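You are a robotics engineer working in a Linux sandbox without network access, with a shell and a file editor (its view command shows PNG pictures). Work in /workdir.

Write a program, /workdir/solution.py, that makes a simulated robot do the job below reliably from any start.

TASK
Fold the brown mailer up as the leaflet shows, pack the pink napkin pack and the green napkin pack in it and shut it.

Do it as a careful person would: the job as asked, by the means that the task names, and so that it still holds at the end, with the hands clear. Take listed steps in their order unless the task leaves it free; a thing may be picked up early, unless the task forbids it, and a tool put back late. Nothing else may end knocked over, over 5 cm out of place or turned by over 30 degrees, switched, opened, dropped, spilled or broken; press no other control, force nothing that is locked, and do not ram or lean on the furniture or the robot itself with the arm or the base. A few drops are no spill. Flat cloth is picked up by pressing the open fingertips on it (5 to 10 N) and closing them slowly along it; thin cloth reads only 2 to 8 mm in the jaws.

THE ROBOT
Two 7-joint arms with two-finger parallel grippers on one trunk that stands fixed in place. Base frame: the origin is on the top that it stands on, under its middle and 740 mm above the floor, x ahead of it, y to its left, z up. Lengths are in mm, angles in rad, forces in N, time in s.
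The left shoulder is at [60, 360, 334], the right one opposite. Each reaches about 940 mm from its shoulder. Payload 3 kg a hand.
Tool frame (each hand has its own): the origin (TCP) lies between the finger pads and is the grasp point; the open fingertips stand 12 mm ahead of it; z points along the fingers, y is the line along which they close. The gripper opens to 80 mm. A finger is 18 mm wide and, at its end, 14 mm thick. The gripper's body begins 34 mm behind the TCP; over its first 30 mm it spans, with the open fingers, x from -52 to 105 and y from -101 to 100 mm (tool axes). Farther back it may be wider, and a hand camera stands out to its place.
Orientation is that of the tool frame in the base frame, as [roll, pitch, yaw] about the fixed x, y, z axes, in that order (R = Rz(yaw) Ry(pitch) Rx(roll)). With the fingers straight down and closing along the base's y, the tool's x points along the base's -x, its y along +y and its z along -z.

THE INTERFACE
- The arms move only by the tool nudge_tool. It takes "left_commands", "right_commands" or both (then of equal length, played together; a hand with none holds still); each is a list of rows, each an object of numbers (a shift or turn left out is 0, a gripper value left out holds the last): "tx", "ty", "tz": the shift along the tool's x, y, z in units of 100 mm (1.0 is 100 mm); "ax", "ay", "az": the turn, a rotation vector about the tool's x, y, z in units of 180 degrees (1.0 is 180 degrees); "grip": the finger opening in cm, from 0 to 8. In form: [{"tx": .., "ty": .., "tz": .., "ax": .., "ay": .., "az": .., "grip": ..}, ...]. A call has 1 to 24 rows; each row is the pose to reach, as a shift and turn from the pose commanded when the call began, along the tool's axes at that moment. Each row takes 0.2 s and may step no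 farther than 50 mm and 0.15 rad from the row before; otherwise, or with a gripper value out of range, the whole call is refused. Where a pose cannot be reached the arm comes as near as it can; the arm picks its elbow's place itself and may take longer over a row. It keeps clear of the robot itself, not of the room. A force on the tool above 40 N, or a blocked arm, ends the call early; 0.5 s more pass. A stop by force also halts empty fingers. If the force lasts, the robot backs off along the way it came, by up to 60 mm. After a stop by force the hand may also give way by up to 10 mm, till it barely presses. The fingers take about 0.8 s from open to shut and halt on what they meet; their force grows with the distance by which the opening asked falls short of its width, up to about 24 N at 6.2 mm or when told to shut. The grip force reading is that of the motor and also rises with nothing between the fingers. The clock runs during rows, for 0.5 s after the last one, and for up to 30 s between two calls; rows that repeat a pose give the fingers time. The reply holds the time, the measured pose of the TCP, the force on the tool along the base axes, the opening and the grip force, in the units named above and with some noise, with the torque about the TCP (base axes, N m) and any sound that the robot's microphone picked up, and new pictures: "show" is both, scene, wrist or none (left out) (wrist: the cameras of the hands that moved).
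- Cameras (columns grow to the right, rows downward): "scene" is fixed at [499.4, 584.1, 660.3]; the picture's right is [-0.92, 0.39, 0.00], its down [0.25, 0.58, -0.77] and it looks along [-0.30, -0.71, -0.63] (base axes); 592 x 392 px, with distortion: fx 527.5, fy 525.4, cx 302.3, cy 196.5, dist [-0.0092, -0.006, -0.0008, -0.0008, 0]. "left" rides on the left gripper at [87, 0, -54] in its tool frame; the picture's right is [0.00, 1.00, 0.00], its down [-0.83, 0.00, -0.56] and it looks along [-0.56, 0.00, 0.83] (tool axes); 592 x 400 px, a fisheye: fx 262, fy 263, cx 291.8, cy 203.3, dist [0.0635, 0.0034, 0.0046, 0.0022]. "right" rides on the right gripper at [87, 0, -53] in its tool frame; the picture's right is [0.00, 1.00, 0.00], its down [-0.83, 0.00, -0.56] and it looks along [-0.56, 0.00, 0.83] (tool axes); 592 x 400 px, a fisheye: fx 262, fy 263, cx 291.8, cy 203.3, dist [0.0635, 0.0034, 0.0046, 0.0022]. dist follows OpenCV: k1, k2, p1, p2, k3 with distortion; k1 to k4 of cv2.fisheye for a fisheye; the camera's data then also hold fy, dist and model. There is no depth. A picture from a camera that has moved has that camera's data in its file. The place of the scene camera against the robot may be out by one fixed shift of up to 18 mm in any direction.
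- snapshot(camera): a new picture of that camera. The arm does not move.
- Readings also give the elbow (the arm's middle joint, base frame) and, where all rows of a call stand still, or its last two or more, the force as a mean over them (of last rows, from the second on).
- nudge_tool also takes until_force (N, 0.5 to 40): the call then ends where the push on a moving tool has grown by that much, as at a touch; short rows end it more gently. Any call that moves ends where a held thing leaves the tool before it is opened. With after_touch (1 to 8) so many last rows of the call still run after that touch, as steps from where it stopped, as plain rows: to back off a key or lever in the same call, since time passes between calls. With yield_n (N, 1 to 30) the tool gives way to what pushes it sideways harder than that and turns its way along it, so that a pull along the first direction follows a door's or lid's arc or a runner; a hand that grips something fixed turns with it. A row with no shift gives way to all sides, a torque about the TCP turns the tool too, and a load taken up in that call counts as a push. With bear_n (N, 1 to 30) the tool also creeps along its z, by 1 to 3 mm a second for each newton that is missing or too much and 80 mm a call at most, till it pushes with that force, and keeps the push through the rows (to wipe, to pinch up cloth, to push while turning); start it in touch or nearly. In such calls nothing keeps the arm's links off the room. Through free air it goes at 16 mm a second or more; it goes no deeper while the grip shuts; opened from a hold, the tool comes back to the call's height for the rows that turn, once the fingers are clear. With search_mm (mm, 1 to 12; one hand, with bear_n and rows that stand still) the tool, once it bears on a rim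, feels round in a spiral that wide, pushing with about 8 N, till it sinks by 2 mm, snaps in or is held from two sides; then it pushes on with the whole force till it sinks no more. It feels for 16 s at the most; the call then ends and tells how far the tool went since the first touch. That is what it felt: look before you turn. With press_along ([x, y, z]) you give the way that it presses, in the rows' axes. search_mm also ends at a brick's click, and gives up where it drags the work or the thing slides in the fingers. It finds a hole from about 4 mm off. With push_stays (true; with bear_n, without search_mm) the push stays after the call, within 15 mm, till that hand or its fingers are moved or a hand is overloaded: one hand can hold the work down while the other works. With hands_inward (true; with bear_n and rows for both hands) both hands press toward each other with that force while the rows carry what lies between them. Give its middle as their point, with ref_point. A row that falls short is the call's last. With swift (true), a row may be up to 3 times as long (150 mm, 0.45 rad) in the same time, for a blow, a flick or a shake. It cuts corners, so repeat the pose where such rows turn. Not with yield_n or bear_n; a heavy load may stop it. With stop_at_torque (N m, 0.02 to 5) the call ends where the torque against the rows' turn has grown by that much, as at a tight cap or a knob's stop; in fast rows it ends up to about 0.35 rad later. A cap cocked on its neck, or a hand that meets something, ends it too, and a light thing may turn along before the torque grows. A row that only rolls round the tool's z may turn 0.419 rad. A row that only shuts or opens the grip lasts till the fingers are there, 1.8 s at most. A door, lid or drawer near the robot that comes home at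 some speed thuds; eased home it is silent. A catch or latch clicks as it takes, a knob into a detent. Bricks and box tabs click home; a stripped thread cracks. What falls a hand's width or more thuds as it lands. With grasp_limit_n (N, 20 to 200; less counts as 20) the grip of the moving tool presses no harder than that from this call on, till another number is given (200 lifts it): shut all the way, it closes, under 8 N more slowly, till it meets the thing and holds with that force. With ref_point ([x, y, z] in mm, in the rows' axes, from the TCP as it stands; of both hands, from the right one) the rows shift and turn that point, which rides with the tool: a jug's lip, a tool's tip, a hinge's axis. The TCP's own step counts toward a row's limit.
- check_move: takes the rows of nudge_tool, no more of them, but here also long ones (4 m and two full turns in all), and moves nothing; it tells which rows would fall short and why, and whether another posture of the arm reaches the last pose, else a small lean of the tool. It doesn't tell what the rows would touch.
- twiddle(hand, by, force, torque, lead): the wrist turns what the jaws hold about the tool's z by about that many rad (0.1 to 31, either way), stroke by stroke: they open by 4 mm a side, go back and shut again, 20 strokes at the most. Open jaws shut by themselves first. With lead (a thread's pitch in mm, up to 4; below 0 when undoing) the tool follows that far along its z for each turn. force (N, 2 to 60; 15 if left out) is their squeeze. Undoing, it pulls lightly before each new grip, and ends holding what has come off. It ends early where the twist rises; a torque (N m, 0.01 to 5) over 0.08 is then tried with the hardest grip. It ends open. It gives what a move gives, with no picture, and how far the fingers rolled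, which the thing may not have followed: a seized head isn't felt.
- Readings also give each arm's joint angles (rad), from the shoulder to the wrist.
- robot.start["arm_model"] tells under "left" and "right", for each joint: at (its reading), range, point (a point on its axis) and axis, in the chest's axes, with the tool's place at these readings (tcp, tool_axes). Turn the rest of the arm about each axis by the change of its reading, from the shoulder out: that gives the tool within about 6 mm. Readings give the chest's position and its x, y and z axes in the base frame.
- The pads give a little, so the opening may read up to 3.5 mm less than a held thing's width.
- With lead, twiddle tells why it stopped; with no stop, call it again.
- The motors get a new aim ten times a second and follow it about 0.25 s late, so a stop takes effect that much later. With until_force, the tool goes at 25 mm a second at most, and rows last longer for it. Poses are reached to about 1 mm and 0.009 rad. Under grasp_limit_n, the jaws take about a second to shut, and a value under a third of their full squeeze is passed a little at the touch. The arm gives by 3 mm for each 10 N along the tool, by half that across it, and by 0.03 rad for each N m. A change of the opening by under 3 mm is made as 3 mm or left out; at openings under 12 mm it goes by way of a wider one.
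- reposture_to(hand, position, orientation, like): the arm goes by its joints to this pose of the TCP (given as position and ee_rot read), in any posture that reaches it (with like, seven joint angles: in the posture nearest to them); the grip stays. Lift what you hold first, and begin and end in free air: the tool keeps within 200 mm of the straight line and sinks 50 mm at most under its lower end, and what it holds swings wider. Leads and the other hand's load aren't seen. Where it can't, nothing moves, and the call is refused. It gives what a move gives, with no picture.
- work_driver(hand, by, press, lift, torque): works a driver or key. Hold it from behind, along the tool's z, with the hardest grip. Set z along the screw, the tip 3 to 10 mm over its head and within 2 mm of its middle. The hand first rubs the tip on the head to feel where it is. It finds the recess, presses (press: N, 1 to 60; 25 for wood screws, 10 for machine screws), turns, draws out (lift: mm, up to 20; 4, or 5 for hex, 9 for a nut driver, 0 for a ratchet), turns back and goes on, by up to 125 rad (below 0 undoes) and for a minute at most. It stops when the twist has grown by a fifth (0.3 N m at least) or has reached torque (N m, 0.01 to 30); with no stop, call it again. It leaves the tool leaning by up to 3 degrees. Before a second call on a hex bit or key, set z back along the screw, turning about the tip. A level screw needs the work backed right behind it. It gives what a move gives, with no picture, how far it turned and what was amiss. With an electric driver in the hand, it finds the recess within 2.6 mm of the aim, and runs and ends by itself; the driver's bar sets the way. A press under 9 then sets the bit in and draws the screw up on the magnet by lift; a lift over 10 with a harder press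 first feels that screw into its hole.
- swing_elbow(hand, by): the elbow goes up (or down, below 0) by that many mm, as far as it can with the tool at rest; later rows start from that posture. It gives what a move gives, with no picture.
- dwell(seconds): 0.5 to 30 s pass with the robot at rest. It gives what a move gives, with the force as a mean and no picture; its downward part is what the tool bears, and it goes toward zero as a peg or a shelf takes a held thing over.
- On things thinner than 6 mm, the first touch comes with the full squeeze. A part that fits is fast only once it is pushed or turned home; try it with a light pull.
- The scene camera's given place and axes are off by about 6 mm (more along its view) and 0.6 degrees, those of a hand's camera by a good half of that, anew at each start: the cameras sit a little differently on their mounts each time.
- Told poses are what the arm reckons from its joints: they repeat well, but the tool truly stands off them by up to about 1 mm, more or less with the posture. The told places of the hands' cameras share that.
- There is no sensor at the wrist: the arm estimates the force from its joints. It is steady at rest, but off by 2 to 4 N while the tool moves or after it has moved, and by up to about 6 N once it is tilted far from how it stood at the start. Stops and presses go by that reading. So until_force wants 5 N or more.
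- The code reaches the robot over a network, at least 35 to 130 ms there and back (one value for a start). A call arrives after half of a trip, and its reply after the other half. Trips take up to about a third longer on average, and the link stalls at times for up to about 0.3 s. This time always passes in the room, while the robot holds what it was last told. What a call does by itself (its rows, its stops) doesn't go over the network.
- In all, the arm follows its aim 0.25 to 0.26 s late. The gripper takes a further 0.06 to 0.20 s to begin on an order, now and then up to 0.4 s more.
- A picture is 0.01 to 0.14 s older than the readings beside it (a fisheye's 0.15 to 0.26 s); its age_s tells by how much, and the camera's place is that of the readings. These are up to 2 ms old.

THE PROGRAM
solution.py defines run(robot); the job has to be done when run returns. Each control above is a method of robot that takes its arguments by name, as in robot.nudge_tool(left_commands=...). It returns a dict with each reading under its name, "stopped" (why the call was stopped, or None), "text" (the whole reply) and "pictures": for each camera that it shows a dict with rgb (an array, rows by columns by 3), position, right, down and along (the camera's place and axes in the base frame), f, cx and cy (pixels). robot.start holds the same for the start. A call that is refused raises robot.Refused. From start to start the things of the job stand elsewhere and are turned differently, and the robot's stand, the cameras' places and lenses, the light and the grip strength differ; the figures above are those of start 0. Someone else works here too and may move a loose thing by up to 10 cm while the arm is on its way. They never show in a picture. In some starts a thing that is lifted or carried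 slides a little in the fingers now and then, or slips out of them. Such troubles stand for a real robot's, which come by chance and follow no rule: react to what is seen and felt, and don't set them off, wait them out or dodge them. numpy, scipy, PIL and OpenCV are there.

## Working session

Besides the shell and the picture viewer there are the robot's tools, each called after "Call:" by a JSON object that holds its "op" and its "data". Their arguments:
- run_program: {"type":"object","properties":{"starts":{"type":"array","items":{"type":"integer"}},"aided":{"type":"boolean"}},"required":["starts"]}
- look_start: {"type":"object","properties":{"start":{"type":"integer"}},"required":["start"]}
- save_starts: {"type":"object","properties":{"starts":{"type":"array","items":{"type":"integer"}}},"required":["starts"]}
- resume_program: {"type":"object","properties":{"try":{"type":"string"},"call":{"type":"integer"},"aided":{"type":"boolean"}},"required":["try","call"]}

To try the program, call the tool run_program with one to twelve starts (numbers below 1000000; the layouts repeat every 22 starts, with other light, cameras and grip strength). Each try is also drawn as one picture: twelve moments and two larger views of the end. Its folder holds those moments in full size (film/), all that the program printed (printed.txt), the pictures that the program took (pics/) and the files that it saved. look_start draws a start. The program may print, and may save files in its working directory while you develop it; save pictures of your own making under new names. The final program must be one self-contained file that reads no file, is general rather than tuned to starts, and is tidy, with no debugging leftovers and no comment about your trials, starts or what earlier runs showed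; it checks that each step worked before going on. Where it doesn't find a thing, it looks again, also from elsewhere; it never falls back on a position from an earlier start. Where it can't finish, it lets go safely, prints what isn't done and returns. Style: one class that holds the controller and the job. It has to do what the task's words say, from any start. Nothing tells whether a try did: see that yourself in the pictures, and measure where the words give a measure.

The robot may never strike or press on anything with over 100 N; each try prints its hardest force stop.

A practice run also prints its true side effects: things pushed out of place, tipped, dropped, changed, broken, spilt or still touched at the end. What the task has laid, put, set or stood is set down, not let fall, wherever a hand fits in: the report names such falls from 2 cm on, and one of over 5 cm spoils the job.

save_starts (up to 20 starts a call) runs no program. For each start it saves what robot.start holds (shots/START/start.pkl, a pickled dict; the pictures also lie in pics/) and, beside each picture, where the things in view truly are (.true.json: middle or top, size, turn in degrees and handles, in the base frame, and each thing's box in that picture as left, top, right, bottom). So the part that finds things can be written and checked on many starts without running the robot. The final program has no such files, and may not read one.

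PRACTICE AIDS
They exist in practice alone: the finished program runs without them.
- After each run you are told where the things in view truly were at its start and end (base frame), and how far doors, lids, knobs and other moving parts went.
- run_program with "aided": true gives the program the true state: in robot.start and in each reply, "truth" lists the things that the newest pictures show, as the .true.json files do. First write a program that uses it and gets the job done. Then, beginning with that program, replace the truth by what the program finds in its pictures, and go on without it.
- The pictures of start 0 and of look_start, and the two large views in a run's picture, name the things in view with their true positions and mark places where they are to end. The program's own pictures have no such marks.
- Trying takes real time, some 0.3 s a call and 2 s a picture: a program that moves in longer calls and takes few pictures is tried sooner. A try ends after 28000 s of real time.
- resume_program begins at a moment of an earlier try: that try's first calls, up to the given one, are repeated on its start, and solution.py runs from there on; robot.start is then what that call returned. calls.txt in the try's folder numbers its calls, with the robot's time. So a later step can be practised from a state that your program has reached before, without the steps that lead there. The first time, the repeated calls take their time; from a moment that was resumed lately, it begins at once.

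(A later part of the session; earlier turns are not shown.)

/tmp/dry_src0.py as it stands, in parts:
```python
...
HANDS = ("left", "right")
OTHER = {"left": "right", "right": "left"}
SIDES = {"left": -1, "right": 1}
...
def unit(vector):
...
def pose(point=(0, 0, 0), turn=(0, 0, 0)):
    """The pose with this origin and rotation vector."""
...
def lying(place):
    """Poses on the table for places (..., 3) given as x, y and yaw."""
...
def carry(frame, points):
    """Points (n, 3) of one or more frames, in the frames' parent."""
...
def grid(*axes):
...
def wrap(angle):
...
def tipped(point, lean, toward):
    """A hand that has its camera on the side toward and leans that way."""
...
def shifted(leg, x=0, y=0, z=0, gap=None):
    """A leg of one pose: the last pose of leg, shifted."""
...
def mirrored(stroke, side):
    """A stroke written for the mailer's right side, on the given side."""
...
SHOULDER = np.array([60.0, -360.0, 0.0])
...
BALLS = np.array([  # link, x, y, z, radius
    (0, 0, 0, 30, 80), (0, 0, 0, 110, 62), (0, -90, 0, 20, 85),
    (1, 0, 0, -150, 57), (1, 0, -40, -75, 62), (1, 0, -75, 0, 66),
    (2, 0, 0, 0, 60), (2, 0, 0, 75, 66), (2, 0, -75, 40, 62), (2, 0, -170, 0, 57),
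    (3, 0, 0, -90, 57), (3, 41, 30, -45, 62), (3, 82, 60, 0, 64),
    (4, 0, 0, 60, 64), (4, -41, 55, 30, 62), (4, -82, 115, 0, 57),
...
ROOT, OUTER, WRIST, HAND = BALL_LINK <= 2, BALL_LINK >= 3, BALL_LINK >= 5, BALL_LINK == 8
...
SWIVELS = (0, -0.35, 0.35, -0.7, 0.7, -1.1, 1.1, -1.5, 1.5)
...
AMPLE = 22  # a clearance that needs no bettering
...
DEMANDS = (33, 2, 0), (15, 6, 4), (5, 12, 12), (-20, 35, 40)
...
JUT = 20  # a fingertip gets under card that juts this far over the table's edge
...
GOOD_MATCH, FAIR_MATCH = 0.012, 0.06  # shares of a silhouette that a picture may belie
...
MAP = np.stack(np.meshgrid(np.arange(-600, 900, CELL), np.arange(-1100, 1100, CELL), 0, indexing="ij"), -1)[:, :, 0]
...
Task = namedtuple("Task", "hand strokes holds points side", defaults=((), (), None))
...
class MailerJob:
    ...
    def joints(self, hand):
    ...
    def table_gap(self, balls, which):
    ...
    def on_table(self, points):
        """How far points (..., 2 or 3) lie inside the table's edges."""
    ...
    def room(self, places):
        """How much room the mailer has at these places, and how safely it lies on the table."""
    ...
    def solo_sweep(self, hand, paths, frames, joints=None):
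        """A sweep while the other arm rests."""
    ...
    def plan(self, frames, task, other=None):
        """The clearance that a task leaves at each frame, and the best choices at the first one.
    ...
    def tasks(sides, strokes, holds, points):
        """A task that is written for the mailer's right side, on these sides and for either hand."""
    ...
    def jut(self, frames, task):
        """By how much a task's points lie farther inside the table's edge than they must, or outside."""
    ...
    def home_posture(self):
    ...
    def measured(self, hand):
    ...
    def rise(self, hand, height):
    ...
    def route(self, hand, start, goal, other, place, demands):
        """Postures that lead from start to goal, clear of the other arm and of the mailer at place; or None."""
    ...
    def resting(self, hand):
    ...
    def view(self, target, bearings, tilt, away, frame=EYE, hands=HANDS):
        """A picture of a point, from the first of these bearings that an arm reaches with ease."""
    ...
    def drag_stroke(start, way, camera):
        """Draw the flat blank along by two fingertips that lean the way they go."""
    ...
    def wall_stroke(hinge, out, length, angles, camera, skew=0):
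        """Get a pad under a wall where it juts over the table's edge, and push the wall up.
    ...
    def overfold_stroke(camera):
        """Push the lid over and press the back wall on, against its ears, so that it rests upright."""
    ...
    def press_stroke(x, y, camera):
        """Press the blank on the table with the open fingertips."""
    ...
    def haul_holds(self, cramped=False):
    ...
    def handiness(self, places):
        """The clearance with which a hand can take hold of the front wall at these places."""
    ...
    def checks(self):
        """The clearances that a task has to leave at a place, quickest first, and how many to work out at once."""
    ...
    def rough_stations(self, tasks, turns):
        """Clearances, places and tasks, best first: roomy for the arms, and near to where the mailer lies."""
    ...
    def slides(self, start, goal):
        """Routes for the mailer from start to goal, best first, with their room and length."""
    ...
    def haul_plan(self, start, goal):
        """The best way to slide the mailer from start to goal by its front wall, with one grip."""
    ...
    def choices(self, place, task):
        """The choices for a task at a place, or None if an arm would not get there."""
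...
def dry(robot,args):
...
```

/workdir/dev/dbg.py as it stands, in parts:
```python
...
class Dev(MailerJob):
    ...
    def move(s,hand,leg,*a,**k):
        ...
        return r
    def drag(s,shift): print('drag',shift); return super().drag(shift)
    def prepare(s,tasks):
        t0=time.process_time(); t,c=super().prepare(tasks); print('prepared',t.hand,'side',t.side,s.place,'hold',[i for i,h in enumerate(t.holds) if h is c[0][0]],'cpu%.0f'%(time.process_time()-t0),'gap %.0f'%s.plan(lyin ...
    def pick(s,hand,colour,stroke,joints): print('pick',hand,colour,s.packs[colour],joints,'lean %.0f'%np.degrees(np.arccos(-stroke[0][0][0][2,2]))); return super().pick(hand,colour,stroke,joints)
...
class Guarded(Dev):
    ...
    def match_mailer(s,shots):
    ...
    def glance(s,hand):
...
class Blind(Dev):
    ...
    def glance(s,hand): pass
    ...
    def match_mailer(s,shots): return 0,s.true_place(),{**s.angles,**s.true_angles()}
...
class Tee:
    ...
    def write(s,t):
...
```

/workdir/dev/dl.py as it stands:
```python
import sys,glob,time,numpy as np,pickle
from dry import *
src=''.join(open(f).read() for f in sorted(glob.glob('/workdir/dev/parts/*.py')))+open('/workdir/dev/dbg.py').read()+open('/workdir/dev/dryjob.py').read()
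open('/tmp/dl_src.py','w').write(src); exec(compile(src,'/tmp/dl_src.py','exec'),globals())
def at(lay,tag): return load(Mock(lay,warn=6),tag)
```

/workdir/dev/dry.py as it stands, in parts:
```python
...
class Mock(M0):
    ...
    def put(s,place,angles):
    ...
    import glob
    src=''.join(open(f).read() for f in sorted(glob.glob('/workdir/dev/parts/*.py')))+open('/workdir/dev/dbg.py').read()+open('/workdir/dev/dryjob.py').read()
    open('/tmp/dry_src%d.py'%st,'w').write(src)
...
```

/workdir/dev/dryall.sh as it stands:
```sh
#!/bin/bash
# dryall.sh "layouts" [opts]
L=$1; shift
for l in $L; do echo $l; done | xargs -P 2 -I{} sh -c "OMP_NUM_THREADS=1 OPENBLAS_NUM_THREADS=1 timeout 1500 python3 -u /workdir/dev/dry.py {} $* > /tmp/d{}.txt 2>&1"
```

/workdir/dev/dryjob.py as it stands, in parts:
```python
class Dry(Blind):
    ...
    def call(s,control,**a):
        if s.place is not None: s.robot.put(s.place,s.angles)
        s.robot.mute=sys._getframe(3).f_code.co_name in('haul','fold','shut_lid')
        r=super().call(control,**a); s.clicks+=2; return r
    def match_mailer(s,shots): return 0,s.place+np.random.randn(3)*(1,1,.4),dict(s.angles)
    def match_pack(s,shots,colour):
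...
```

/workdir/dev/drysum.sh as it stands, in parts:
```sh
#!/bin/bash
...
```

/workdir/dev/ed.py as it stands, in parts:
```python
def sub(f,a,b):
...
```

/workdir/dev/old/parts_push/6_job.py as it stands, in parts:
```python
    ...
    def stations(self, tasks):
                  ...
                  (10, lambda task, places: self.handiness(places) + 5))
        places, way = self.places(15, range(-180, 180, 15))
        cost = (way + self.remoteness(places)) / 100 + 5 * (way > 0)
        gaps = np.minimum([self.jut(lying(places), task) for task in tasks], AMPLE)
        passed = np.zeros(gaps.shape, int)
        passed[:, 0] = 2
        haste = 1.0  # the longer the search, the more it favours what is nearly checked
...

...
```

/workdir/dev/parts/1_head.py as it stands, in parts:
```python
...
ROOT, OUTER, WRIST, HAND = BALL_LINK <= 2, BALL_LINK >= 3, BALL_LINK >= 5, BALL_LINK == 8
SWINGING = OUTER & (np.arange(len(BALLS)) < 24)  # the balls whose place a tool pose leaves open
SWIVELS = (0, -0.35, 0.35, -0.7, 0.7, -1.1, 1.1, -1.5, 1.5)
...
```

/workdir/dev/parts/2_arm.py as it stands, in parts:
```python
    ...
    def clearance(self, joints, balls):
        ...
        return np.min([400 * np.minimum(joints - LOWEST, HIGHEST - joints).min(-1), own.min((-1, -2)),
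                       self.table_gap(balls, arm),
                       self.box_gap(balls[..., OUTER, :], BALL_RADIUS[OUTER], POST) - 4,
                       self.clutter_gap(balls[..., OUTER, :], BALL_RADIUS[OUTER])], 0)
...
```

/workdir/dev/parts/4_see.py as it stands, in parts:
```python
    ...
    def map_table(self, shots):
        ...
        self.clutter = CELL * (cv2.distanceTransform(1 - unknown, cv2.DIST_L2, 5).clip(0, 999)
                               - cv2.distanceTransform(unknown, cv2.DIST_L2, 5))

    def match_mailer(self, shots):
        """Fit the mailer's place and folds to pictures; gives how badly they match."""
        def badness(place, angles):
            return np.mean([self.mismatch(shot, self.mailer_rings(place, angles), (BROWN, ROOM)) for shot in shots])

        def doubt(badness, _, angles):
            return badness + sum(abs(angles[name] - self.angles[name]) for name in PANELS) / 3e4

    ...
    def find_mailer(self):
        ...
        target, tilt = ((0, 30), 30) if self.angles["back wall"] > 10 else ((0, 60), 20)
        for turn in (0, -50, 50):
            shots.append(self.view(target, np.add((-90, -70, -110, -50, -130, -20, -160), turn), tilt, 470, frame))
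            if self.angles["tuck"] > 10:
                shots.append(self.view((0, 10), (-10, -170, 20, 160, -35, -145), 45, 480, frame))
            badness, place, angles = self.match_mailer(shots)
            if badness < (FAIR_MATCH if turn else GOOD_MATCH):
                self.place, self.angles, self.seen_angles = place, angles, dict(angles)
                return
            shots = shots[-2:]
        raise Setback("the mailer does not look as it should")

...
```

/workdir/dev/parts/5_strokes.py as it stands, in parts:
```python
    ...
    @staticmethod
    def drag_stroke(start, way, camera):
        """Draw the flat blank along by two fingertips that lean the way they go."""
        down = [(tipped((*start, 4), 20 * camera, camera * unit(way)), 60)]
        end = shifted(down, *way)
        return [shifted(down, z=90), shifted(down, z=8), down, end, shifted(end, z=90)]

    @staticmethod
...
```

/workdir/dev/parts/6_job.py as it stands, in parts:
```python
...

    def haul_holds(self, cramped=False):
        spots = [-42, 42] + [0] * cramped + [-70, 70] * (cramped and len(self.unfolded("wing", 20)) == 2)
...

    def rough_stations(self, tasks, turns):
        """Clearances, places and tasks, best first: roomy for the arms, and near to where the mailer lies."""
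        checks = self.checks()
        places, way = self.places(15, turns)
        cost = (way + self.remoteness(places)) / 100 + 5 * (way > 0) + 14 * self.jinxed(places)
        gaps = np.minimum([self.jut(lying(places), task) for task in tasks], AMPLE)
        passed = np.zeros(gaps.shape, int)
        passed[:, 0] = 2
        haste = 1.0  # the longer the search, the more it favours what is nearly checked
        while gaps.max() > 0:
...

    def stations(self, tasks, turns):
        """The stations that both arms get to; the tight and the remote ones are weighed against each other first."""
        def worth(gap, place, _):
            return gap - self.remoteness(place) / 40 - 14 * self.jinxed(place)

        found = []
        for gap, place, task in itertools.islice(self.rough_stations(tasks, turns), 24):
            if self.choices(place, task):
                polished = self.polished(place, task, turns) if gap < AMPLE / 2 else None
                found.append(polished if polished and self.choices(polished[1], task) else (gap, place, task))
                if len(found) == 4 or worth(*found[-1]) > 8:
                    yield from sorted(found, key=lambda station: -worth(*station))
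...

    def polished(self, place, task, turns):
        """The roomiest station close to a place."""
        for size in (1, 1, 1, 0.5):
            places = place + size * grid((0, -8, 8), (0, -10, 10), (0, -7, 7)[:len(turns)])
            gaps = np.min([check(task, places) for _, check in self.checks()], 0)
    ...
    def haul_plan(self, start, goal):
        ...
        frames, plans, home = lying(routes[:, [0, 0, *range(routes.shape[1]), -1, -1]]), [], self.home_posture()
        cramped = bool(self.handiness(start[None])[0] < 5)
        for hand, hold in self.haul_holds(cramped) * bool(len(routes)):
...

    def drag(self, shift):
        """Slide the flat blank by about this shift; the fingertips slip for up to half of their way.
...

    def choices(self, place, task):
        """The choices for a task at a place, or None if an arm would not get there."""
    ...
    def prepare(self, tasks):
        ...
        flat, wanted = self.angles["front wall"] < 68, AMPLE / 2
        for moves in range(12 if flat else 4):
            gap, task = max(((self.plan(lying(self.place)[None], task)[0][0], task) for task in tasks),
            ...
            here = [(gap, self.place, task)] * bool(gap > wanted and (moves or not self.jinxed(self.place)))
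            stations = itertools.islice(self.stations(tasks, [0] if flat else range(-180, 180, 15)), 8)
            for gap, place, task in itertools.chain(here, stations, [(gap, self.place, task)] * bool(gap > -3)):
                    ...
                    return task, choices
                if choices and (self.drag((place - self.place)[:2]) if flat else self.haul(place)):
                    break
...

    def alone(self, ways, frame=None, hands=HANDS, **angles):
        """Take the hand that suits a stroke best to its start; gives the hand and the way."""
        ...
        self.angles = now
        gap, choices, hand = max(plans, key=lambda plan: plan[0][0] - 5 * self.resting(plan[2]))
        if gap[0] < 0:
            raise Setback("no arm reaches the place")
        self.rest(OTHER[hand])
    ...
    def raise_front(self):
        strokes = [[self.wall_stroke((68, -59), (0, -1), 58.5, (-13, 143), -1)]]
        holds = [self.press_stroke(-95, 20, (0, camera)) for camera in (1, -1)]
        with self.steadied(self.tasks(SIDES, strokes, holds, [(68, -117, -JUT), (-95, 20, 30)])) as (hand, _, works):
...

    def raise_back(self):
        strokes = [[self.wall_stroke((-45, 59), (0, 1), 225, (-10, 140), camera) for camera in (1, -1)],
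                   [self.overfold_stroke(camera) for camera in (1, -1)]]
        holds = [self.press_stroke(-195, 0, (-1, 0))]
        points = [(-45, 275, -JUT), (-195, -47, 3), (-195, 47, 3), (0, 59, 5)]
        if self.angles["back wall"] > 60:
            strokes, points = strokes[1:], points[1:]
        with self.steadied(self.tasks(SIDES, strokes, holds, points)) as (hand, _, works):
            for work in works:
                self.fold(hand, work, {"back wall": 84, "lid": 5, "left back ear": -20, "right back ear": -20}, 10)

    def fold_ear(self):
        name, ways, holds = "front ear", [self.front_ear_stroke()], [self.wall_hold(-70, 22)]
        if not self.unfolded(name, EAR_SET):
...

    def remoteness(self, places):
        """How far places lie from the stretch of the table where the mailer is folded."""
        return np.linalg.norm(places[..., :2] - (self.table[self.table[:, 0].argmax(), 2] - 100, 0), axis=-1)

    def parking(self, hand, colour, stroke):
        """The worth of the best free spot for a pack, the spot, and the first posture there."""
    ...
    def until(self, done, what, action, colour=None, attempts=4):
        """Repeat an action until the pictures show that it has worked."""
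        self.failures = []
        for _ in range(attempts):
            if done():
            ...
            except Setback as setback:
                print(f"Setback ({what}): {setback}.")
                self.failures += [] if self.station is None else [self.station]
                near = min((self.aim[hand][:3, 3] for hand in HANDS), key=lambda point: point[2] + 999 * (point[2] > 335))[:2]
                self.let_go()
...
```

```bash
cd /workdir/dev; python3 - <<'E'
from ed import sub
sub('5','aside = np.multiply(out, 40)','aside = 40 * toward')
E
cat > t42.py <<'E'
from t41 import *
import itertools
def show(tasks,turns,n=5):
    t=time.process_time(); out=[]
    for gap,place,task in itertools.islice(j.rough_stations(tasks,turns),n): print('   %.0f'%gap,place,task.hand,task.side,'way',j.choices(place,task) is not None,flush=True); out.append((place,task))
    print('   cpu %.0f'%(time.process_time()-t)); return out
for cam in (-1,1):
  for skew in (35,45,55):
    print('camera',cam,'skew',skew)
    strokes = [[j.wall_stroke((68, -59), (0, -1), 58.5, (-13, 143), cam, skew)]]
    holds = [j.press_stroke(-95, 20, (0, camera)) for camera in (1, -1)]
    show(j.tasks(SIDES, strokes, holds, [(68, -117, -JUT), (-95, 20, 30)]),[0],3)
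j.angles['front wall']=80; j.place=np.array([420,-415.,-96]) if lay==19 else np.array([460,410.,-93])
keep=j.clutter
for clutter in (keep,keep*0+999):
  j.clutter=clutter
  for x in (-45,45):
    print('back x',x)
    strokes = [[j.wall_stroke((x, 59), (0, 1), 225, (-10, 140), camera) for camera in (1, -1)],[j.overfold_stroke(camera) for camera in (1, -1)]]
    holds = [j.press_stroke(-195, 0, (-1, 0))]
    points = [(x, 275, -JUT), (-195, -47, 3), (-195, 47, 3), (0, 59, 5)]
    r=show(j.tasks(SIDES, strokes, holds, points),range(-180,180,15),4)
    j.clutter=keep
    for place,task in r: print('      hold',terms(OTHER[task.hand],place,task.holds[0]),j.room(place[None]))
    j.clutter=clutter
E
OMP_NUM_THREADS=1 python3 t42.py 19 | cut -c1-170; ./drysum.sh "12 16 0 5" 2>/dev/null
```

```text
camera -1 skew 35
   cpu 1
camera -1 skew 45
   cpu 1
camera -1 skew 55
   cpu 2
camera 1 skew 35
   cpu 1
camera 1 skew 45
   cpu 2
camera 1 skew 55
   cpu 2
back x -45
   cpu 56
back x 45
   22 [ 470. -340. -186.] right left way True
   22 [ 515. -340. -171.] right left way True
   22 [ 440. -340. -201.] right left way True
   22 [ 470. -360. -201.] right left way True
   cpu 10
      hold least 66 swivel 0.35 lim 284(q4) miss 0 own 228 table 88 clutter 89 post 70 [34.2]
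      hold least 60 swivel 0.35 lim 89(q4) miss 0 own 240 table 88 clutter 68 post 64 [34.6]
      hold least 68 swivel 0.35 lim 347(q2) miss 0 own 212 table 88 clutter 68 post 74 [37.8]
      hold least 61 swivel 0.35 lim 318(q2) miss 0 own 221 table 88 clutter 61 post 81 [17.8]
back x -45
   22 [ 395. -360. -126.] right right way True
   22 [ 365. -380. -126.] right right way True
   12 [ 335. -360. -126.] right right way True
   11 [ 335. -300. -141.] right right way True
   cpu 44
      hold least -9 swivel -1.5 lim 26(q2) miss 0 own 240 table 88 clutter -9 post 7 [32.]
      hold least -7 swivel -0.7 lim 244(q2) miss 0 own 236 table 88 clutter -7 post 19 [18.3]
      hold least -27 swivel -0.7 lim 282(q2) miss 0 own 227 table 88 clutter -27 post 2 [32.]
      hold least -33 swivel -1.1 lim 185(q2) miss 0 own 232 table 88 clutter -33 post -25 [2.]
back x 45
   20 [500. -20. -36.] left right way True
   18 [530.   0. -36.] left right way True
   17 [500. -60. -36.] left right way True
   20 [500.  40. -36.] left right way True
   cpu 16
      hold least -56 swivel 0 lim 173(q7) miss 0 own 169 table 88 clutter -56 post 91 [-96.]
      hold least -86 swivel 0 lim 184(q7) miss 0 own 181 table 88 clutter -86 post 96 [-96.]
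      hold least -56 swivel 0 lim 190(q7) miss 0 own 156 table 88 clutter -56 post 103 [-96.]
      hold least -56 swivel 0 lim 152(q7) miss 0 own 188 table 88 clutter -56 post 76 [-96.]
#12 hauls 9 drags 2 picks 1 gaps 15 19 20 20 16 22 20 9 21 19  
      !! {'right_l6_0|tuck flap': -10.0}
Setback (packing the pink pack): there is no place where the arms can do the next step.
#16 hauls 14 drags 2 picks 4 gaps 8 19 20 20 23 24 27 10 20 14 24 31 27 27 23   call 640 t1437 cpu291
      !! {'right_l5_2|tuck flap': -5.0}
      !! {'right_l5_2|tuck flap': -8.0}
      !! {'right_l5_2|tuck flap': -3.0}
      !! {'left q4': 3.02}
#0 hauls 7 drags 2 picks 4 gaps 18 24 23 11 24 21 19 21 23 23 33 32 16 23 32   call 569 t1302 cpu69
      !! {'left q6': -0.56}
#5 hauls 9 drags 1 picks 4 gaps 20 21 8 20 24 24 20 20 24 27 33 28 17 21 29   call 578 t1304 cpu87
```

```bash
cd /workdir/dev; tail -n 22 /tmp/d12.txt | cut -c1-150; ps aux | grep -c "dry.py"; cat > t43.py <<'E'
from t41 import *
for x in (400,420,440):
    place=np.array([x,-415,-96.]); print(place)
    for cam in (-1,1):
        for skew in (45,55): print('  work',cam,skew,terms('right',place,mirrored(j.wall_stroke((68,-59),(0,-1),58.5,(-13,143),cam,skew),1)))
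    strokes = [[j.wall_stroke((68, -59), (0, -1), 58.5, (-13, 143), cam, skew) for cam in (1,-1) for skew in (45,55)]]
    holds = [j.press_stroke(-95, 20, (0, camera)) for camera in (1, -1)]
    for t in j.tasks(['right'], strokes, holds, [(68, -117, -JUT), (-95, 20, 30)])[1:]:
        print(t.hand,[c(t,place[None]) for _,c in j.checks()],j.jut(lying(place[None]),t))
E
OMP_NUM_THREADS=1 python3 t43.py 19 | cut -c1-170
```

```text
Setback (packing the pink pack): there is no place where the arms can do the next step.
no haul to [200.   20.  108.8]
no haul to [200.    0.  123.8]
no haul to [215.   20.  138.8]
no haul to [200.  -20.  108.8]
no haul to [170.   20.  123.8]
no haul to [215.   40.  123.8]
no haul to [215.  -20.  138.8]
no haul to [215.    0.  153.8]
Setback (packing the pink pack): there is no place where the arms can do the next step.
no haul to [200.   20.  108.9]
no haul to [200.    0.  123.9]
no haul to [215.   20.  138.9]
no haul to [200.  -20.  108.9]
no haul to [170.   20.  123.9]
no haul to [215.   40.  123.9]
no haul to [215.  -20.  138.9]
no haul to [215.    0.  153.9]
Setback (packing the pink pack): there is no place where the arms can do the next step.
no haul to [200.   20.  108.7]
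no haul to [200.    0.  123.7]
no haul to [215.   20.  138.7]
5
[ 400. -415.  -96.]
  work -1 45 least -11 swivel 1.1 lim -11(q6) miss 1 own 22 table 75 clutter 283 post 235
  work -1 55 least -15 swivel 0.7 lim -15(q7) miss 1 own 37 table 82 clutter 282 post 161
  work 1 45 least -6 swivel 1.5 lim -6(q4) miss 2 own 12 table 75 clutter 218 post 148
  work 1 55 least 16 swivel 0.7 lim 16(q4) miss 1 own 37 table 82 clutter 282 post 161
right [array([22.2]), array([7.4]), array([7.4]), array([-8.3])] [7.4]
[ 420. -415.  -96.]
  work -1 45 least -63 swivel 0.7 lim -63(q7) miss 3 own 36 table 75 clutter 273 post 157
  work -1 55 least -38 swivel 0.7 lim -38(q7) miss 1 own 49 table 82 clutter 281 post 174
  work 1 45 least 3 swivel 0.35 lim 3(q4) miss 0 own 51 table 75 clutter 274 post 196
  work 1 55 least 28 swivel 0.7 lim 28(q4) miss 1 own 49 table 82 clutter 281 post 174
right [array([22.2]), array([7.4]), array([7.4]), array([1.4])] [7.4]
[ 440. -415.  -96.]
  work -1 45 least -51 swivel 1.1 lim -51(q6) miss 1 own 40 table 75 clutter 279 post 252
  work -1 55 least -64 swivel 0.7 lim -64(q7) miss 0 own 63 table 82 clutter 278 post 192
  work 1 45 least 18 swivel 0.35 lim 18(q4) miss 0 own 67 table 75 clutter 269 post 212
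  work 1 55 least 42 swivel 0.7 lim 42(q4) miss 0 own 63 table 82 clutter 278 post 192
right [array([22.2]), array([-53.4]), array([-53.2]), array([23.7])] [7.4]
```

```bash
cd /workdir/dev; pkill -f dryall; pkill -f dry.py; grep -n "prepared\|^haul\|==" /tmp/d12.txt | tail -n 8 | cut -c1-150; cat > t44.py <<'E'
from dl import *
np.random.seed(0)
j=at(12,'ptpp'); print(j.place,j.packs,j.table.tolist(),'handiness',j.handiness(j.place[None]),'room',j.room(j.place[None]))
fr=lying(j.place[None])[:,None]
for hand,hold in j.haul_holds(True):
    least,first,_=j.solo_sweep(hand,fr@[l[-1][0] for l in hold[:3]],fr); k=least[0].argmax()
    print(hand,hold[2][-1][0][:3,3],hold[2][-1][0][0,0],'%.0f'%least[0,k],SWIVELS[k],j.route(hand,j.home_posture(),first[0,k],j.home_posture(),j.place,DEMANDS[:3]) is not None)
for goal in [(230,-60,-146),(230,-40,-190),(200,-100,-215),(230,60,-31),(230,0,0),(200,-60,-170),(215,-80,-104)]:
    goal=np.array(goal,float); r=j.slides(j.place,goal); p=j.haul_plan(j.place,goal); print(goal,'handy',j.handiness(goal[None]),'room',j.room(goal[None]),len(r[0]),p and p[0])
E
OMP_NUM_THREADS=1 python3 t44.py | cut -c1-250
```

```text
26:haul right [183.   60.9  30.7] [224.   43.  -23.5] [265.   25.  -77.8]
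27:prepared right side right [264.6  23.7 -77.5] hold [0] cpu45 gap 9
28:haul left [262.9  23.5 -77.8] [ 231.5  -28.2 -152.8] [ 200.   -80.  -227.8]
29:prepared right side left [200.4 -80.5 131.7] hold [1] cpu6 gap 21
30:haul left [200.4 -80.1 131.7] [263.7  85.  120.7] [227.  430.  109.7]
31:prepared right side left [227.3 429.4 109.6] hold [0] cpu53 gap 19
32:== packing the pink pack: call 433 t956 cpu173
88:== end: call 467 t1014 cpu607
[226.6 429.  109.2] {'pink': array([220., 660., 300.]), 'green': array([ -2., 585., 142.])} [[1.0, 0.0, 298.0], [-1.0, 0.0, 440.0], [0.0, 1.0, 828.9], [0.0, -1.0, 457.1]] handiness [23.5] room [10.9]
left [-42. -59.  39.] -1.0 -15 1.5 True
left [-42. -59.  39.] 1.0 -15 1.5 True
left [ 42. -59.  39.] -1.0 23 1.5 True
left [ 42. -59.  39.] 1.0 23 1.5 True
left [  0. -59.  39.] -1.0 16 1.5 True
left [  0. -59.  39.] 1.0 16 1.5 True
left [-70. -59.  39.] -1.0 -27 1.5 True
left [-70. -59.  39.] 1.0 -27 1.5 True
left [ 70. -59.  39.] -1.0 32 1.5 True
left [ 70. -59.  39.] 1.0 32 1.5 True
right [-42. -59.  39.] -1.0 -126 0.7 True
right [-42. -59.  39.] 1.0 -126 0.7 True
right [ 42. -59.  39.] -1.0 -197 -1.1 True
right [ 42. -59.  39.] 1.0 -197 -1.1 True
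right [  0. -59.  39.] -1.0 -125 1.1 True
right [  0. -59.  39.] 1.0 -125 -1.1 True
right [-70. -59.  39.] -1.0 -75 0 True
right [-70. -59.  39.] 1.0 -75 0 True
right [ 70. -59.  39.] -1.0 -271 -1.1 True
right [ 70. -59.  39.] 1.0 -271 -1.1 True
[ 230.  -60. -146.] handy [33.8] room [49.5] 0 None
[ 230.  -40. -190.] handy [90.3] room [51.9] 1 None
[ 200. -100. -215.] handy [107.1] room [37.2] 2 None
[230.  60. -31.] handy [36.9] room [50.2] 6 None
[230.   0.   0.] handy [44.8] room [47.3] 7 None
[ 200.  -60. -170.] handy [37.8] room [40.6] 0 None
[ 215.  -80. -104.] handy [8.5] room [58.2] 5 None
```

```bash
cd /workdir/dev; python3 - <<'E'
from ed import sub
# bench
sub('4','''                               - cv2.distanceTransform(unknown, cv2.DIST_L2, 5))
''','''                               - cv2.distanceTransform(unknown, cv2.DIST_L2, 5))

    def bench(self):
        """The free spot near the table's edge that the arms reach best; the mailer is folded round it."""
        cells, clutter = MAP[::5, ::5, :2], self.clutter[::5, ::5]
        cost = (np.linalg.norm((cells - (300, 0)) * (2, 1), axis=-1)
                + 4 * np.abs(self.on_table(cells) - 100) + 4 * np.maximum(150 - clutter, 0))
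        return cells.reshape(-1, 2)[cost.argmin()]
''')
sub('6','''    def remoteness(self, places):
        """How far places lie from the stretch of the table where the mailer is folded."""
        return np.linalg.norm(places[..., :2] - (self.table[self.table[:, 0].argmax(), 2] - 100, 0), axis=-1)

''','')
sub('6','''    def haul_holds(self, cramped=False):''','''    def remoteness(self, places):
        return np.linalg.norm(places[..., :2] - self.bench(), axis=-1)

    def haul_holds(self, cramped=False):''')
sub('6','return gap - self.remoteness(place) / 40 - 14 * self.jinxed(place)','return gap - self.remoteness(place) / 25 - 14 * self.jinxed(place)')
sub('6','worth(*found[-1]) > 8:','worth(*found[-1]) > 6:')
sub('6','cramped = bool(self.handiness(start[None])[0] < 5)','cramped = bool(self.setbacks or self.handiness(start[None])[0] < 5)')
sub('6','''        self.failures = []
        for _ in range(attempts):''','''        self.failures, self.setbacks = [], 0
        for _ in range(attempts):''')
sub('6','''                print(f"Setback ({what}): {setback}.")
''','''                print(f"Setback ({what}): {setback}.")
                self.setbacks += 1
''')
sub('1','''        self.failures = []
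''','''        self.failures, self.setbacks = [], 0
''')
# drag
sub('5','''    def drag_stroke(start, way, camera):
        """Draw the flat blank along by two fingertips that lean the way they go."""
        down = [(tipped((*start, 4), 20 * camera, camera * unit(way)), 60)]
        end = shifted(down, *way)
        return [shifted(down, z=90), shifted(down, z=8), down, end, shifted(end, z=90)]
''','''    def drag_stroke(start, way, twist, camera):
        """Draw the flat blank along by two fingertips that lean the way they go, and twist as they go."""
        def pressed(share):
            toward = lying((0, 0, twist * (share - 0.5)))[:2, :2] @ unit(way)
            return tipped((*(start + share * way), 4), 20 * camera, camera * toward), 60 + abs(twist) / 3

        down, draw = [pressed(0)], [pressed(share) for share in np.linspace(0, 1, 5)]
        return [shifted(down, z=90), shifted(down, z=8), down, draw, shifted(draw, z=90)]
''')
s=open('parts/6_job.py').read()
a=s.index('    def drag(self, shift):'); b=s.index('    def choices(self')
s=s[:a]+'''    def drag(self, goal):
        """Slide the flat blank a stretch towards goal, round what is in its way, if it can be done.

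        The fingertips slip for up to half of their way and for most of their twist. They judder, and may be
        stopped, where an arm stretches out on its way, so the other arm is preferred.
        """
        frame, shift = lying(self.place), (goal - self.place)[:2]
        length = min(1.5 * np.linalg.norm(shift) + 5, 140)
        twist = np.clip(4 * wrap(goal[2] - self.place[2]), -length / 2.4, length / 2.4)
        headings = lying(grid([0], [0], sorted(range(-75, 76, 15), key=abs)))[:, :2, :2] @ unit(shift)
        ahead = np.linspace(0, min(np.linalg.norm(shift), length), 5)[:, None, None] * np.pad(headings, ((0, 0), (0, 1)))
        free = self.room(self.place + ahead).min(0) > min(*self.room(np.array([self.place, goal])), 30) - 5
        if not free.any():
            return False
        heading = headings[free.argmax()]
        way = length * heading @ frame[:2, :2]
        starts = grid((0, -40, 40), (0, 50, 110, 170), [0]) - (*0.3 * way, 0)
        starts = starts[self.on_table(carry(frame, starts + (*way, 0))) > 25]
        stretched = [hand for hand in HANDS if unit(self.place[:2] - SHOULDER[:2] * (1, SIDES[hand])) @ heading > 0.6]
        hand, (above, near, down, draw, _) = self.alone(
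            [self.drag_stroke(start[:2], way, twist, camera) for start in starts for camera in (-1, 1)], shunned=stretched)
        self.glance(hand)
        self.move(hand, above + near, step=25)
        self.move(hand, down, step=1.5)
        eased = pose((0, 0, (self.measured(hand) - self.aim[hand])[2, 3] - 1.5))
        self.place = self.place + (*(0.6 * length * heading), twist / 6)
        with suppress(Setback):
            self.move(hand, [(eased @ aim, gap) for aim, gap in draw], step=8)
        self.rise(hand, 90)
        return True

'''+s[b:]
open('parts/6_job.py','w').write(s)
sub('6','def alone(self, ways, frame=None, hands=HANDS, **angles):','def alone(self, ways, frame=None, hands=HANDS, shunned=(), **angles):')
sub('6','''        gap, choices, hand = max(plans, key=lambda plan: plan[0][0] - 5 * self.resting(plan[2]))
''','''        gap, choices, hand = max(plans, key=lambda plan: plan[0][0] - 5 * self.resting(plan[2])
                                 - AMPLE * (plan[2] in shunned) - 99 * (plan[0][0] < 0))
''')
sub('6','''        for moves in range(12 if flat else 4):''','''        for moves in range(24 if flat else 4):''')
sub('6','''self.stations(tasks, [0] if flat else range(-180, 180, 15)), 8)''','''self.stations(tasks, flat), 8)''')
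sub('6','(self.drag((place - self.place)[:2]) if flat else self.haul(place))','(self.drag if flat else self.haul)(place)')
sub('6','''    def rough_stations(self, tasks, turns):''','''    def rough_stations(self, tasks, flat):''')
sub('6','''        places, way = self.places(15, turns)
        cost = (way + self.remoteness(places)) / 100 + 5 * (way > 0) + 14 * self.jinxed(places)
''','''        places, way = self.places(15, range(-180, 180, 15))
        turn = flat * np.abs(places[:, 2] - self.place[2])
        places, way, turn = (values[turn <= np.minimum(way / 12, 45)] for values in (places, way, turn))
        cost = (way + self.remoteness(places)) / 100 + 5 * (way > 0) + 14 * self.jinxed(places) + turn / 4
''')
sub('6','''        passed[:, 0] = 2
''','''        passed[:, 0] = 2
''')
sub('6','def stations(self, tasks, turns):','def stations(self, tasks, flat):')
sub('6','self.rough_stations(tasks, turns), 24)','self.rough_stations(tasks, flat), 24)')
sub('6','self.polished(place, task, turns) if','self.polished(place, task, flat) if')
sub('6','def polished(self, place, task, turns):','def polished(self, place, task, flat):')
sub('6','(0, -7, 7)[:len(turns)])','[0] if flat else (0, -7, 7))')
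# variants
sub('6','''        strokes = [[self.wall_stroke((68, -59), (0, -1), 58.5, (-13, 143), -1)]]
''','''        strokes = [[self.wall_stroke((68, -59), (0, -1), 58.5, (-13, 143), *way) for way in ((-1, 0), (1, 0), (1, 25))]]
''')
s=open('parts/6_job.py').read()
a=s.index('    def raise_back(self):'); b=s.index('    def fold_ear(self')
s=s[:a]+'''    def raise_back(self):
        overfold = [self.overfold_stroke(camera) for camera in (1, -1)]
        holds = [self.press_stroke(-195, 0, (-1, 0))]
        points = [(-195, -47, 3), (-195, 47, 3), (0, 59, 5)]
        tasks = self.tasks(SIDES, [overfold], holds, points) if self.angles["back wall"] > 60 else [
            task for x in (-45, 45) for task in self.tasks(
                SIDES, [[self.wall_stroke((x, 59), (0, 1), 225, (-10, 140), camera) for camera in (1, -1)], overfold],
                holds, points + [(x, 275, -JUT)])]
        with self.steadied(tasks) as (hand, _, works):
            for work in works:
                self.fold(hand, work, {"back wall": 84, "lid": 5, "left back ear": -20, "right back ear": -20}, 10)

'''+s[b:]
open('parts/6_job.py','w').write(s)
E
sed -i "s/def drag(s,shift): print('drag',shift); return super().drag(shift)/def drag(s,goal): print('drag',s.place,goal); return super().drag(goal)/" dbg.py
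python3 - <<'E'
s=open('/workdir/dev/dbg.py').read()
s=s.replace("'hold',[i for i,h in enumerate(t.holds) if h is c[0][0]],","'hold',[i for i,h in enumerate(t.holds) if h is c[0][0]],'way',[i for i,h in enumerate(t.strokes[0]) if h is c[1][0]],")
open('/workdir/dev/dbg.py','w').write(s)
E
nohup ./dryall.sh "19 20" > /dev/null 2>&1 &
sleep 120; cat /tmp/d19.txt /tmp/d20.txt | cut -c1-150
```

```text
== laying the pink pack aside: call 18 t38 cpu1
== laying the green pack aside: call 18 t38 cpu1
pick left green [101. -89. 155.] [ 1.3  0.3  0.   2.3  0.4  0.9 -2.6] lean 25
set down [400. 380. 270.]
== raising the front wall: call 38 t75 cpu4
drag [ 14. 196. -96.] [ 410. -420.  -81.]
      !! {'right q6': -0.58}
      !! {'right q6': -0.58, 'right short': 17.0, 'right q5': -2.86}
Setback (raising the front wall): the right hand fell short of its aim.
      !! {'right short': 50.0, 'right q5': -2.86}
      !! {'right short': 86.0, 'right q5': -2.86}
      !! {'right short': 123.0, 'right q5': -2.86}
drag [ 41.4 116.4 -85.9] [ 440.  -420.   -85.9]
drag [ 53.3  34.8 -86.3] [ 440.  -420.   -86.3]
drag [ 47.5 -49.1 -86.3] [ 440.  -420.   -86.3]
      !! {'right q4': 3.04, 'right_l6_0|right_l1_0': 2.0}
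drag [  50.2 -132.9  -85.7] [ 440.  -420.   -85.7]
      !! {'left_l5_2|right_l2_0': -19.0}
      !! {'left_l5_2|right_l2_0': 4.0}
drag [  63.6 -215.8  -85.6] [ 440.  -420.   -85.6]
drag [ 137.8 -254.4  -85.6] [ 440.  -420.   -85.6]
drag [ 198.8 -313.3  -86.7] [ 395.  -400.   -71.7]
drag [ 276.3 -346.4  -77.2] [ 395.  -420.   -77.2]
drag [ 349.9 -392.1  -77.2] [ 395.  -420.   -77.2]
prepared right side right [ 392.9 -417.3  -76.6] hold [1] way [2] cpu44 gap 31
      !! {'right_palm|table': -39.0}
      !! {'right_palm|table': -33.0}
== raising the back wall: call 230 t462 cpu57
haul right [ 393.  -416.9  -77. ] [ 379.  -418.4   -9.5] [ 365. -420.   58.]
haul right [ 365. -420.   58.] [ 387.5 -390.   103. ] [ 410. -360.  148.]
prepared right side left [ 408.  -360.3  148.1] hold [0] way [1] cpu29 gap 23
      !! {'right_palm|table': -61.0, 'right_block|table': 1.0}
      !! {'right_palm|table': -56.0}
== folding the ears: call 285 t604 cpu87
haul right [ 409.2 -359.1  147.9] [ 394.6 -359.6  155.4] [ 380.  -360.   162.9]
prepared right side left [ 379.7 -361.   162.4] hold [0] way [0] cpu15 gap 20
haul right [ 378.  -359.1  162.1] [ 349.  -349.5  162.1] [ 320.  -340.   162.1]
prepared left side right [ 319.6 -341.3  162.5] hold [0] way [0] cpu14 gap 20
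prepared right side left [ 317.9 -341.5  162.1] hold [2] way [0] cpu1 gap 13
== laying the green pack aside: call 19 t39 cpu1
== laying the pink pack aside: call 19 t39 cpu1
pick left pink [  8. 134. -28.] [ 2.2 -0.1  0.1  3.  -0.7  0.9 -0.3] lean 42
set down [580. -20. 270.]
== raising the front wall: call 41 t83 cpu64
drag [  57. -189.  -93.] [ 395.  400. -108.]
      !! {'left q6': -0.58}
drag [  58.5 -104.6 -102.3] [ 410.   400.  -102.3]
Setback (raising the front wall): no arm reaches the place.
Setback (looking): no arm reaches the place.
NOT DONE no arm reaches the place
== end: call 77 t154 cpu76
real 77
```

```bash
cd /workdir/dev; grep -n "table" mock.py | cut -c1-260; tail -n 30 /tmp/d19.txt | cut -c1-150 | sed -n '/folding the ears/,$p'
```

```text
72:    W+='<body name="table" mocap="true"><geom name="table" type="box" size=".38 .7 .015" friction="%g" contype="4" conaffinity="3"/></body>'%par['mu_t']
91:        d.mocap_pos[m.body('table').mocapid[0]]=[((edge or EDGE[start%22])-380)/1000,0,-.015]
109:                if n[:2]!='_f': s.pairs.append((a,m.geom('table').id))
161:                if k.endswith('table') and x>s.warn/3: continue
252:                col=np.array((190,150,120) if n=='table' else (255,200,200) if 'left_' in n else (200,200,255) if 'right_' in n else (180,120,255) if n=='pink' else (80,200,80) if n=='green' else (60,120,200) if 'ear' in n or 'wing' in n else (120,200,230)
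== folding the ears: call 285 t604 cpu87
haul right [ 409.2 -359.1  147.9] [ 394.6 -359.6  155.4] [ 380.  -360.   162.9]
prepared right side left [ 379.7 -361.   162.4] hold [0] way [0] cpu15 gap 20
haul right [ 378.  -359.1  162.1] [ 349.  -349.5  162.1] [ 320.  -340.   162.1]
prepared left side right [ 319.6 -341.3  162.5] hold [0] way [0] cpu14 gap 20
prepared right side left [ 317.9 -341.5  162.1] hold [2] way [0] cpu1 gap 13
haul left [ 318.3 -342.   161.6] [ 319.2 -351.   184.1] [ 320.  -360.   206.6]
haul left [ 320.  -360.   206.6] [ 342.5 -360.   236.6] [ 365.  -360.   266.6]
prepared right side right [ 365.  -359.6  -93.3] hold [0] way [0] cpu20 gap 25
== rolling the side walls: call 433 t920 cpu141
haul left [ 365.3 -360.2  -93.5] [ 322.6 -330.1  -78.5] [ 380.  -300.   -63.5]
prepared right side right [ 379.3 -300.4  -63.8] hold [1] way [0] cpu6 gap 29
      !! {'right_palm|table': -42.0}
      !! {'right_palm|table': -36.0}
prepared right side right [ 377.6 -300.2  -64. ] hold [0] way [0] cpu0 gap 29
haul left [ 376.  -299.7  -64.3] [ 370.5 -419.9 -109.3] [ 365.  -360.  -154.3]
haul left [ 365.  -360.  -154.3] [ 335.  -350.  -191.8] [ 305.  -340.  -229.3]
prepared right side left [ 305.1 -339.3  130.7] hold [2] way [0] cpu9 gap 22
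      !! {'right_palm|table': -42.0}
      !! {'right_palm|table': -36.0}
```

```bash
cd /workdir/dev; pkill -f dryall; pkill -f dry.py; python3 - <<'E'
from ed import sub
s=open('dryjob.py').read()
s=s.replace("""        if s.place is not None: s.robot.put(s.place,s.angles)
""","""        if s.place is not None: s.robot.put(s.place,s.angles)
        if len(s.table)==4:
            t=s.table[:,2]; m=s.robot.m; m.geom_size[m.geom('table').id]=[(t[0]+t[1])/2000,(t[2]+t[3])/2000,.015]; s.robot.d.mocap_pos[m.body('table').mocapid[0]]=[(t[0]-t[1])/2000,(t[2]-t[3])/2000,-.015]
""")
open('dryjob.py','w').write(s)
s=open('dbg.py').read()
s=s.replace("""    def prepare(s,tasks):""","""    def alone(s,ways,*a,**k):
        h,w=super().alone(ways,*a,**k); f=sys._getframe(1).f_code.co_name
        if f!='view': print('  alone',f,h,w[2][0][0][:3,3] if f=='drag' else '',s.joints(h).round(2).tolist(),'gap %.0f'%s.plan(lying(s.place)[None],Task(h,[[w]]))[0][0],k)
        return h,w
    def prepare(s,tasks):""")
open('dbg.py','w').write(s)
sub('1','''SWINGING = OUTER''','''PALM = HAND & (BALLS[:, 3] < -34)
SWINGING = OUTER''')
sub('2','''                       self.table_gap(balls, arm),
''','''                       self.table_gap(balls, arm), 2 * self.table_gap(balls, PALM),
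''')
sub('4','''        for turn in (0, -50, 50):
            shots.append(self.view(target, np.add((-90, -70, -110, -50, -130, -20, -160), turn), tilt, 470, frame))
            if self.angles["tuck"] > 10:
                shots.append(self.view((0, 10), (-10, -170, 20, 160, -35, -145), 45, 480, frame))
            badness, place, angles = self.match_mailer(shots)
            if badness < (FAIR_MATCH if turn else GOOD_MATCH):
                self.place, self.angles, self.seen_angles = place, angles, dict(angles)
                return
            shots = shots[-2:]
''','''        for turn in (0, -50, 50, 180):
            with suppress(Setback):
                shots.append(self.view(target, np.add((-90, -70, -110, -50, -130, -20, -160), turn), tilt, 470, frame))
                if self.angles["tuck"] > 10:
                    shots.append(self.view((0, 10), (-10, -170, 20, 160, -35, -145), 45, 480, frame))
                badness, place, angles = self.match_mailer(shots)
                if badness < (FAIR_MATCH if turn else GOOD_MATCH):
                    self.place, self.angles, self.seen_angles = place, angles, dict(angles)
                    return
            shots = shots[-2:]
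''')
E
(OMP_NUM_THREADS=1 timeout 170 python3 -u dry.py 19 from=rtfw to=ears > /tmp/d19.txt 2>&1 &) ; OMP_NUM_THREADS=1 timeout 170 python3 -u dry.py 20 from=rtfw to=ears > /tmp/d20.txt 2>&1;  cat /tmp/d19.txt /tmp/d20.txt | cut -c1-150
```

```text
== laying the pink pack aside: call 38 t0 cpu1
== laying the green pack aside: call 38 t0 cpu1
== raising the front wall: call 38 t0 cpu1
drag [ 14. 196. -96.] [ 410. -420.  -81.]
  alone drag right [  5.6 152.7  15.3] [0.54, 0.49, 0.7, 2.32, -1.25, 0.24, 0.95] gap 22 {'shunned': ['left']}
      !! {'right q6': -0.58}
      !! {'right q6': -0.58, 'right short': 17.0, 'right q5': -2.86}
Setback (raising the front wall): the right hand fell short of its aim.
      !! {'right short': 50.0, 'right q5': -2.86}
      !! {'right short': 86.0, 'right q5': -2.86}
      !! {'right short': 123.0, 'right q5': -2.86}
drag [ 41.4 116.4 -85.9] [ 440.  -420.   -85.9]
  alone drag right [-37.9 168.3  15.3] [1.38, 0.35, 0.0, 2.37, 0.85, 0.14, -1.13] gap 33 {'shunned': ['left']}
drag [ 53.3  34.8 -86.3] [ 440.  -420.   -86.3]
  alone drag right [-37.5 175.5  15.3] [1.37, 0.23, 0.0, 2.54, 1.21, 0.04, 1.82] gap 33 {'shunned': ['left']}
drag [ 47.5 -49.1 -86.3] [ 440.  -420.   -86.3]
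  alone drag right [-77.9 171.4  15.3] [1.72, 0.16, -0.35, 2.63, 1.47, 0.13, -1.66] gap 19 {'shunned': ['left']}
      !! {'right q4': 3.04, 'right_l6_0|right_l1_0': 2.0}
drag [  50.2 -132.9  -85.7] [ 440.  -420.   -85.7]
  alone drag left [-77.8 167.1  15.3] [0.11, 0.54, 1.1, 2.35, -0.64, 1.03, 0.29] gap 10 {'shunned': ['left']}
      !! {'left_l5_2|right_l2_0': -19.0}
      !! {'left_l5_2|right_l2_0': 4.0}
drag [  63.6 -215.8  -85.6] [ 440.  -420.   -85.6]
  alone drag left [-20.6 138.2  15.3] [0.93, 0.53, 0.35, 1.97, 0.08, 0.93, 0.7] gap 29 {'shunned': []}
drag [ 137.8 -254.4  -85.6] [ 440.  -420.   -85.6]
  alone drag right [-28.2 144.7  15.3] [-0.48, -0.4, 1.1, 2.98, 1.09, 0.81, -2.77] gap 20 {'shunned': ['left']}
drag [ 198.8 -313.3  -86.7] [ 395.  -400.   -71.7]
  alone drag right [ 24.2 134.9  15.3] [0.03, -0.16, 0.0, 2.95, 0.5, 0.62, 0.5] gap 33 {'shunned': ['right']}
drag [ 276.3 -346.4  -77.2] [ 395.  -420.   -77.2]
  alone drag right [-26.6  83.   15.3] [0.12, -0.09, 0.0, 2.86, 0.35, 0.68, 0.37] gap 33 {'shunned': ['left', 'right']}
drag [ 349.9 -392.1  -77.2] [ 395.  -420.   -77.2]
== laying the green pack aside: call 41 t0 cpu1
== laying the pink pack aside: call 41 t0 cpu1
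== raising the front wall: call 41 t0 cpu1
drag [  57. -189.  -93.] [ 395.  400. -108.]
  alone drag left [ -1.5 170.1  15.3] [0.5, 0.56, 0.7, 2.2, -1.25, 0.37, -1.98] gap 32 {'shunned': ['right']}
      !! {'left q6': -0.58}
drag [  58.5 -104.6 -102.3] [ 410.   400.  -102.3]
  alone drag left [ 37.6 174.9  15.3] [1.35, 0.38, 0.0, 2.32, 0.77, 0.15, -1.06] gap 33 {'shunned': ['right']}
drag [  67.9  -19.  -102.7] [ 410.   400.  -102.7]
  alone drag left [ 37.1 162.4  15.3] [1.29, 0.22, 0.0, 2.52, 1.04, 0.26, 1.44] gap 33 {'shunned': ['right']}
drag [ 103.3   57.4 -102.8] [ 410.   400.  -102.8]
  alone drag left [33.1 91.6 15.3] [1.27, 0.02, 0.0, 2.78, 1.1, 0.34, 1.06] gap 33 {'shunned': ['right']}
drag [ 159.8  120.1 -102.2] [ 410.   400.  -102.2]
  alone drag left [32.9 91.3 15.3] [1.01, -0.05, 0.0, 2.86, 0.98, 0.41, 0.92] gap 33 {'shunned': ['right']}
drag [ 216.5  182.9 -102. ] [ 410.  400. -102.]
  alone drag left [32.9 91.2 15.3] [0.72, -0.07, 0.0, 2.87, 0.82, 0.49, 0.8] gap 33 {'shunned': ['right']}
drag [ 272.7  247.1 -102.1] [ 410.   400.  -102.1]
  alone drag left [32.9 91.2 15.3] [0.44, -0.04, 0.0, 2.81, 0.66, 0.57, 0.69] gap 33 {'shunned': ['right']}
drag [ 329.2  308.7 -103.1] [ 410.   400.  -103.1]
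  alone drag left [33.3 32.  15.3] [0.22, -0.09, 0.0, 2.88, 0.56, 0.6, 0.57] gap 33 {'shunned': ['right']}
drag [ 385.5  372.5 -103.4] [ 410.   400.  -103.4]
  alone drag left [12.3 -6.6 15.3] [-0.08, -0.04, 0.0, 2.81, 0.39, 0.67, 0.42] gap 33 {'shunned': ['left', 'right']}
prepared left side left [ 411.8  398.  -103.4] hold [1] way [2] cpu35 gap 31
== raising the back wall: call 165 t241 cpu36
haul left [ 411.6  399.6 -102.8] [ 433.3  379.8 -102.8] [ 455.   360.  -102.8]
haul right [ 455.   360.  -102.8] [432.5 360.  -80.3] [410.  360.  -57.8]
prepared left side left [410.2 360.4 -58.2] hold [0] way [0] cpu18 gap 31
== folding the ears: call 229 t385 cpu55
NOT DONE (stop)
== end: call 229 t385 cpu55
real 55
```

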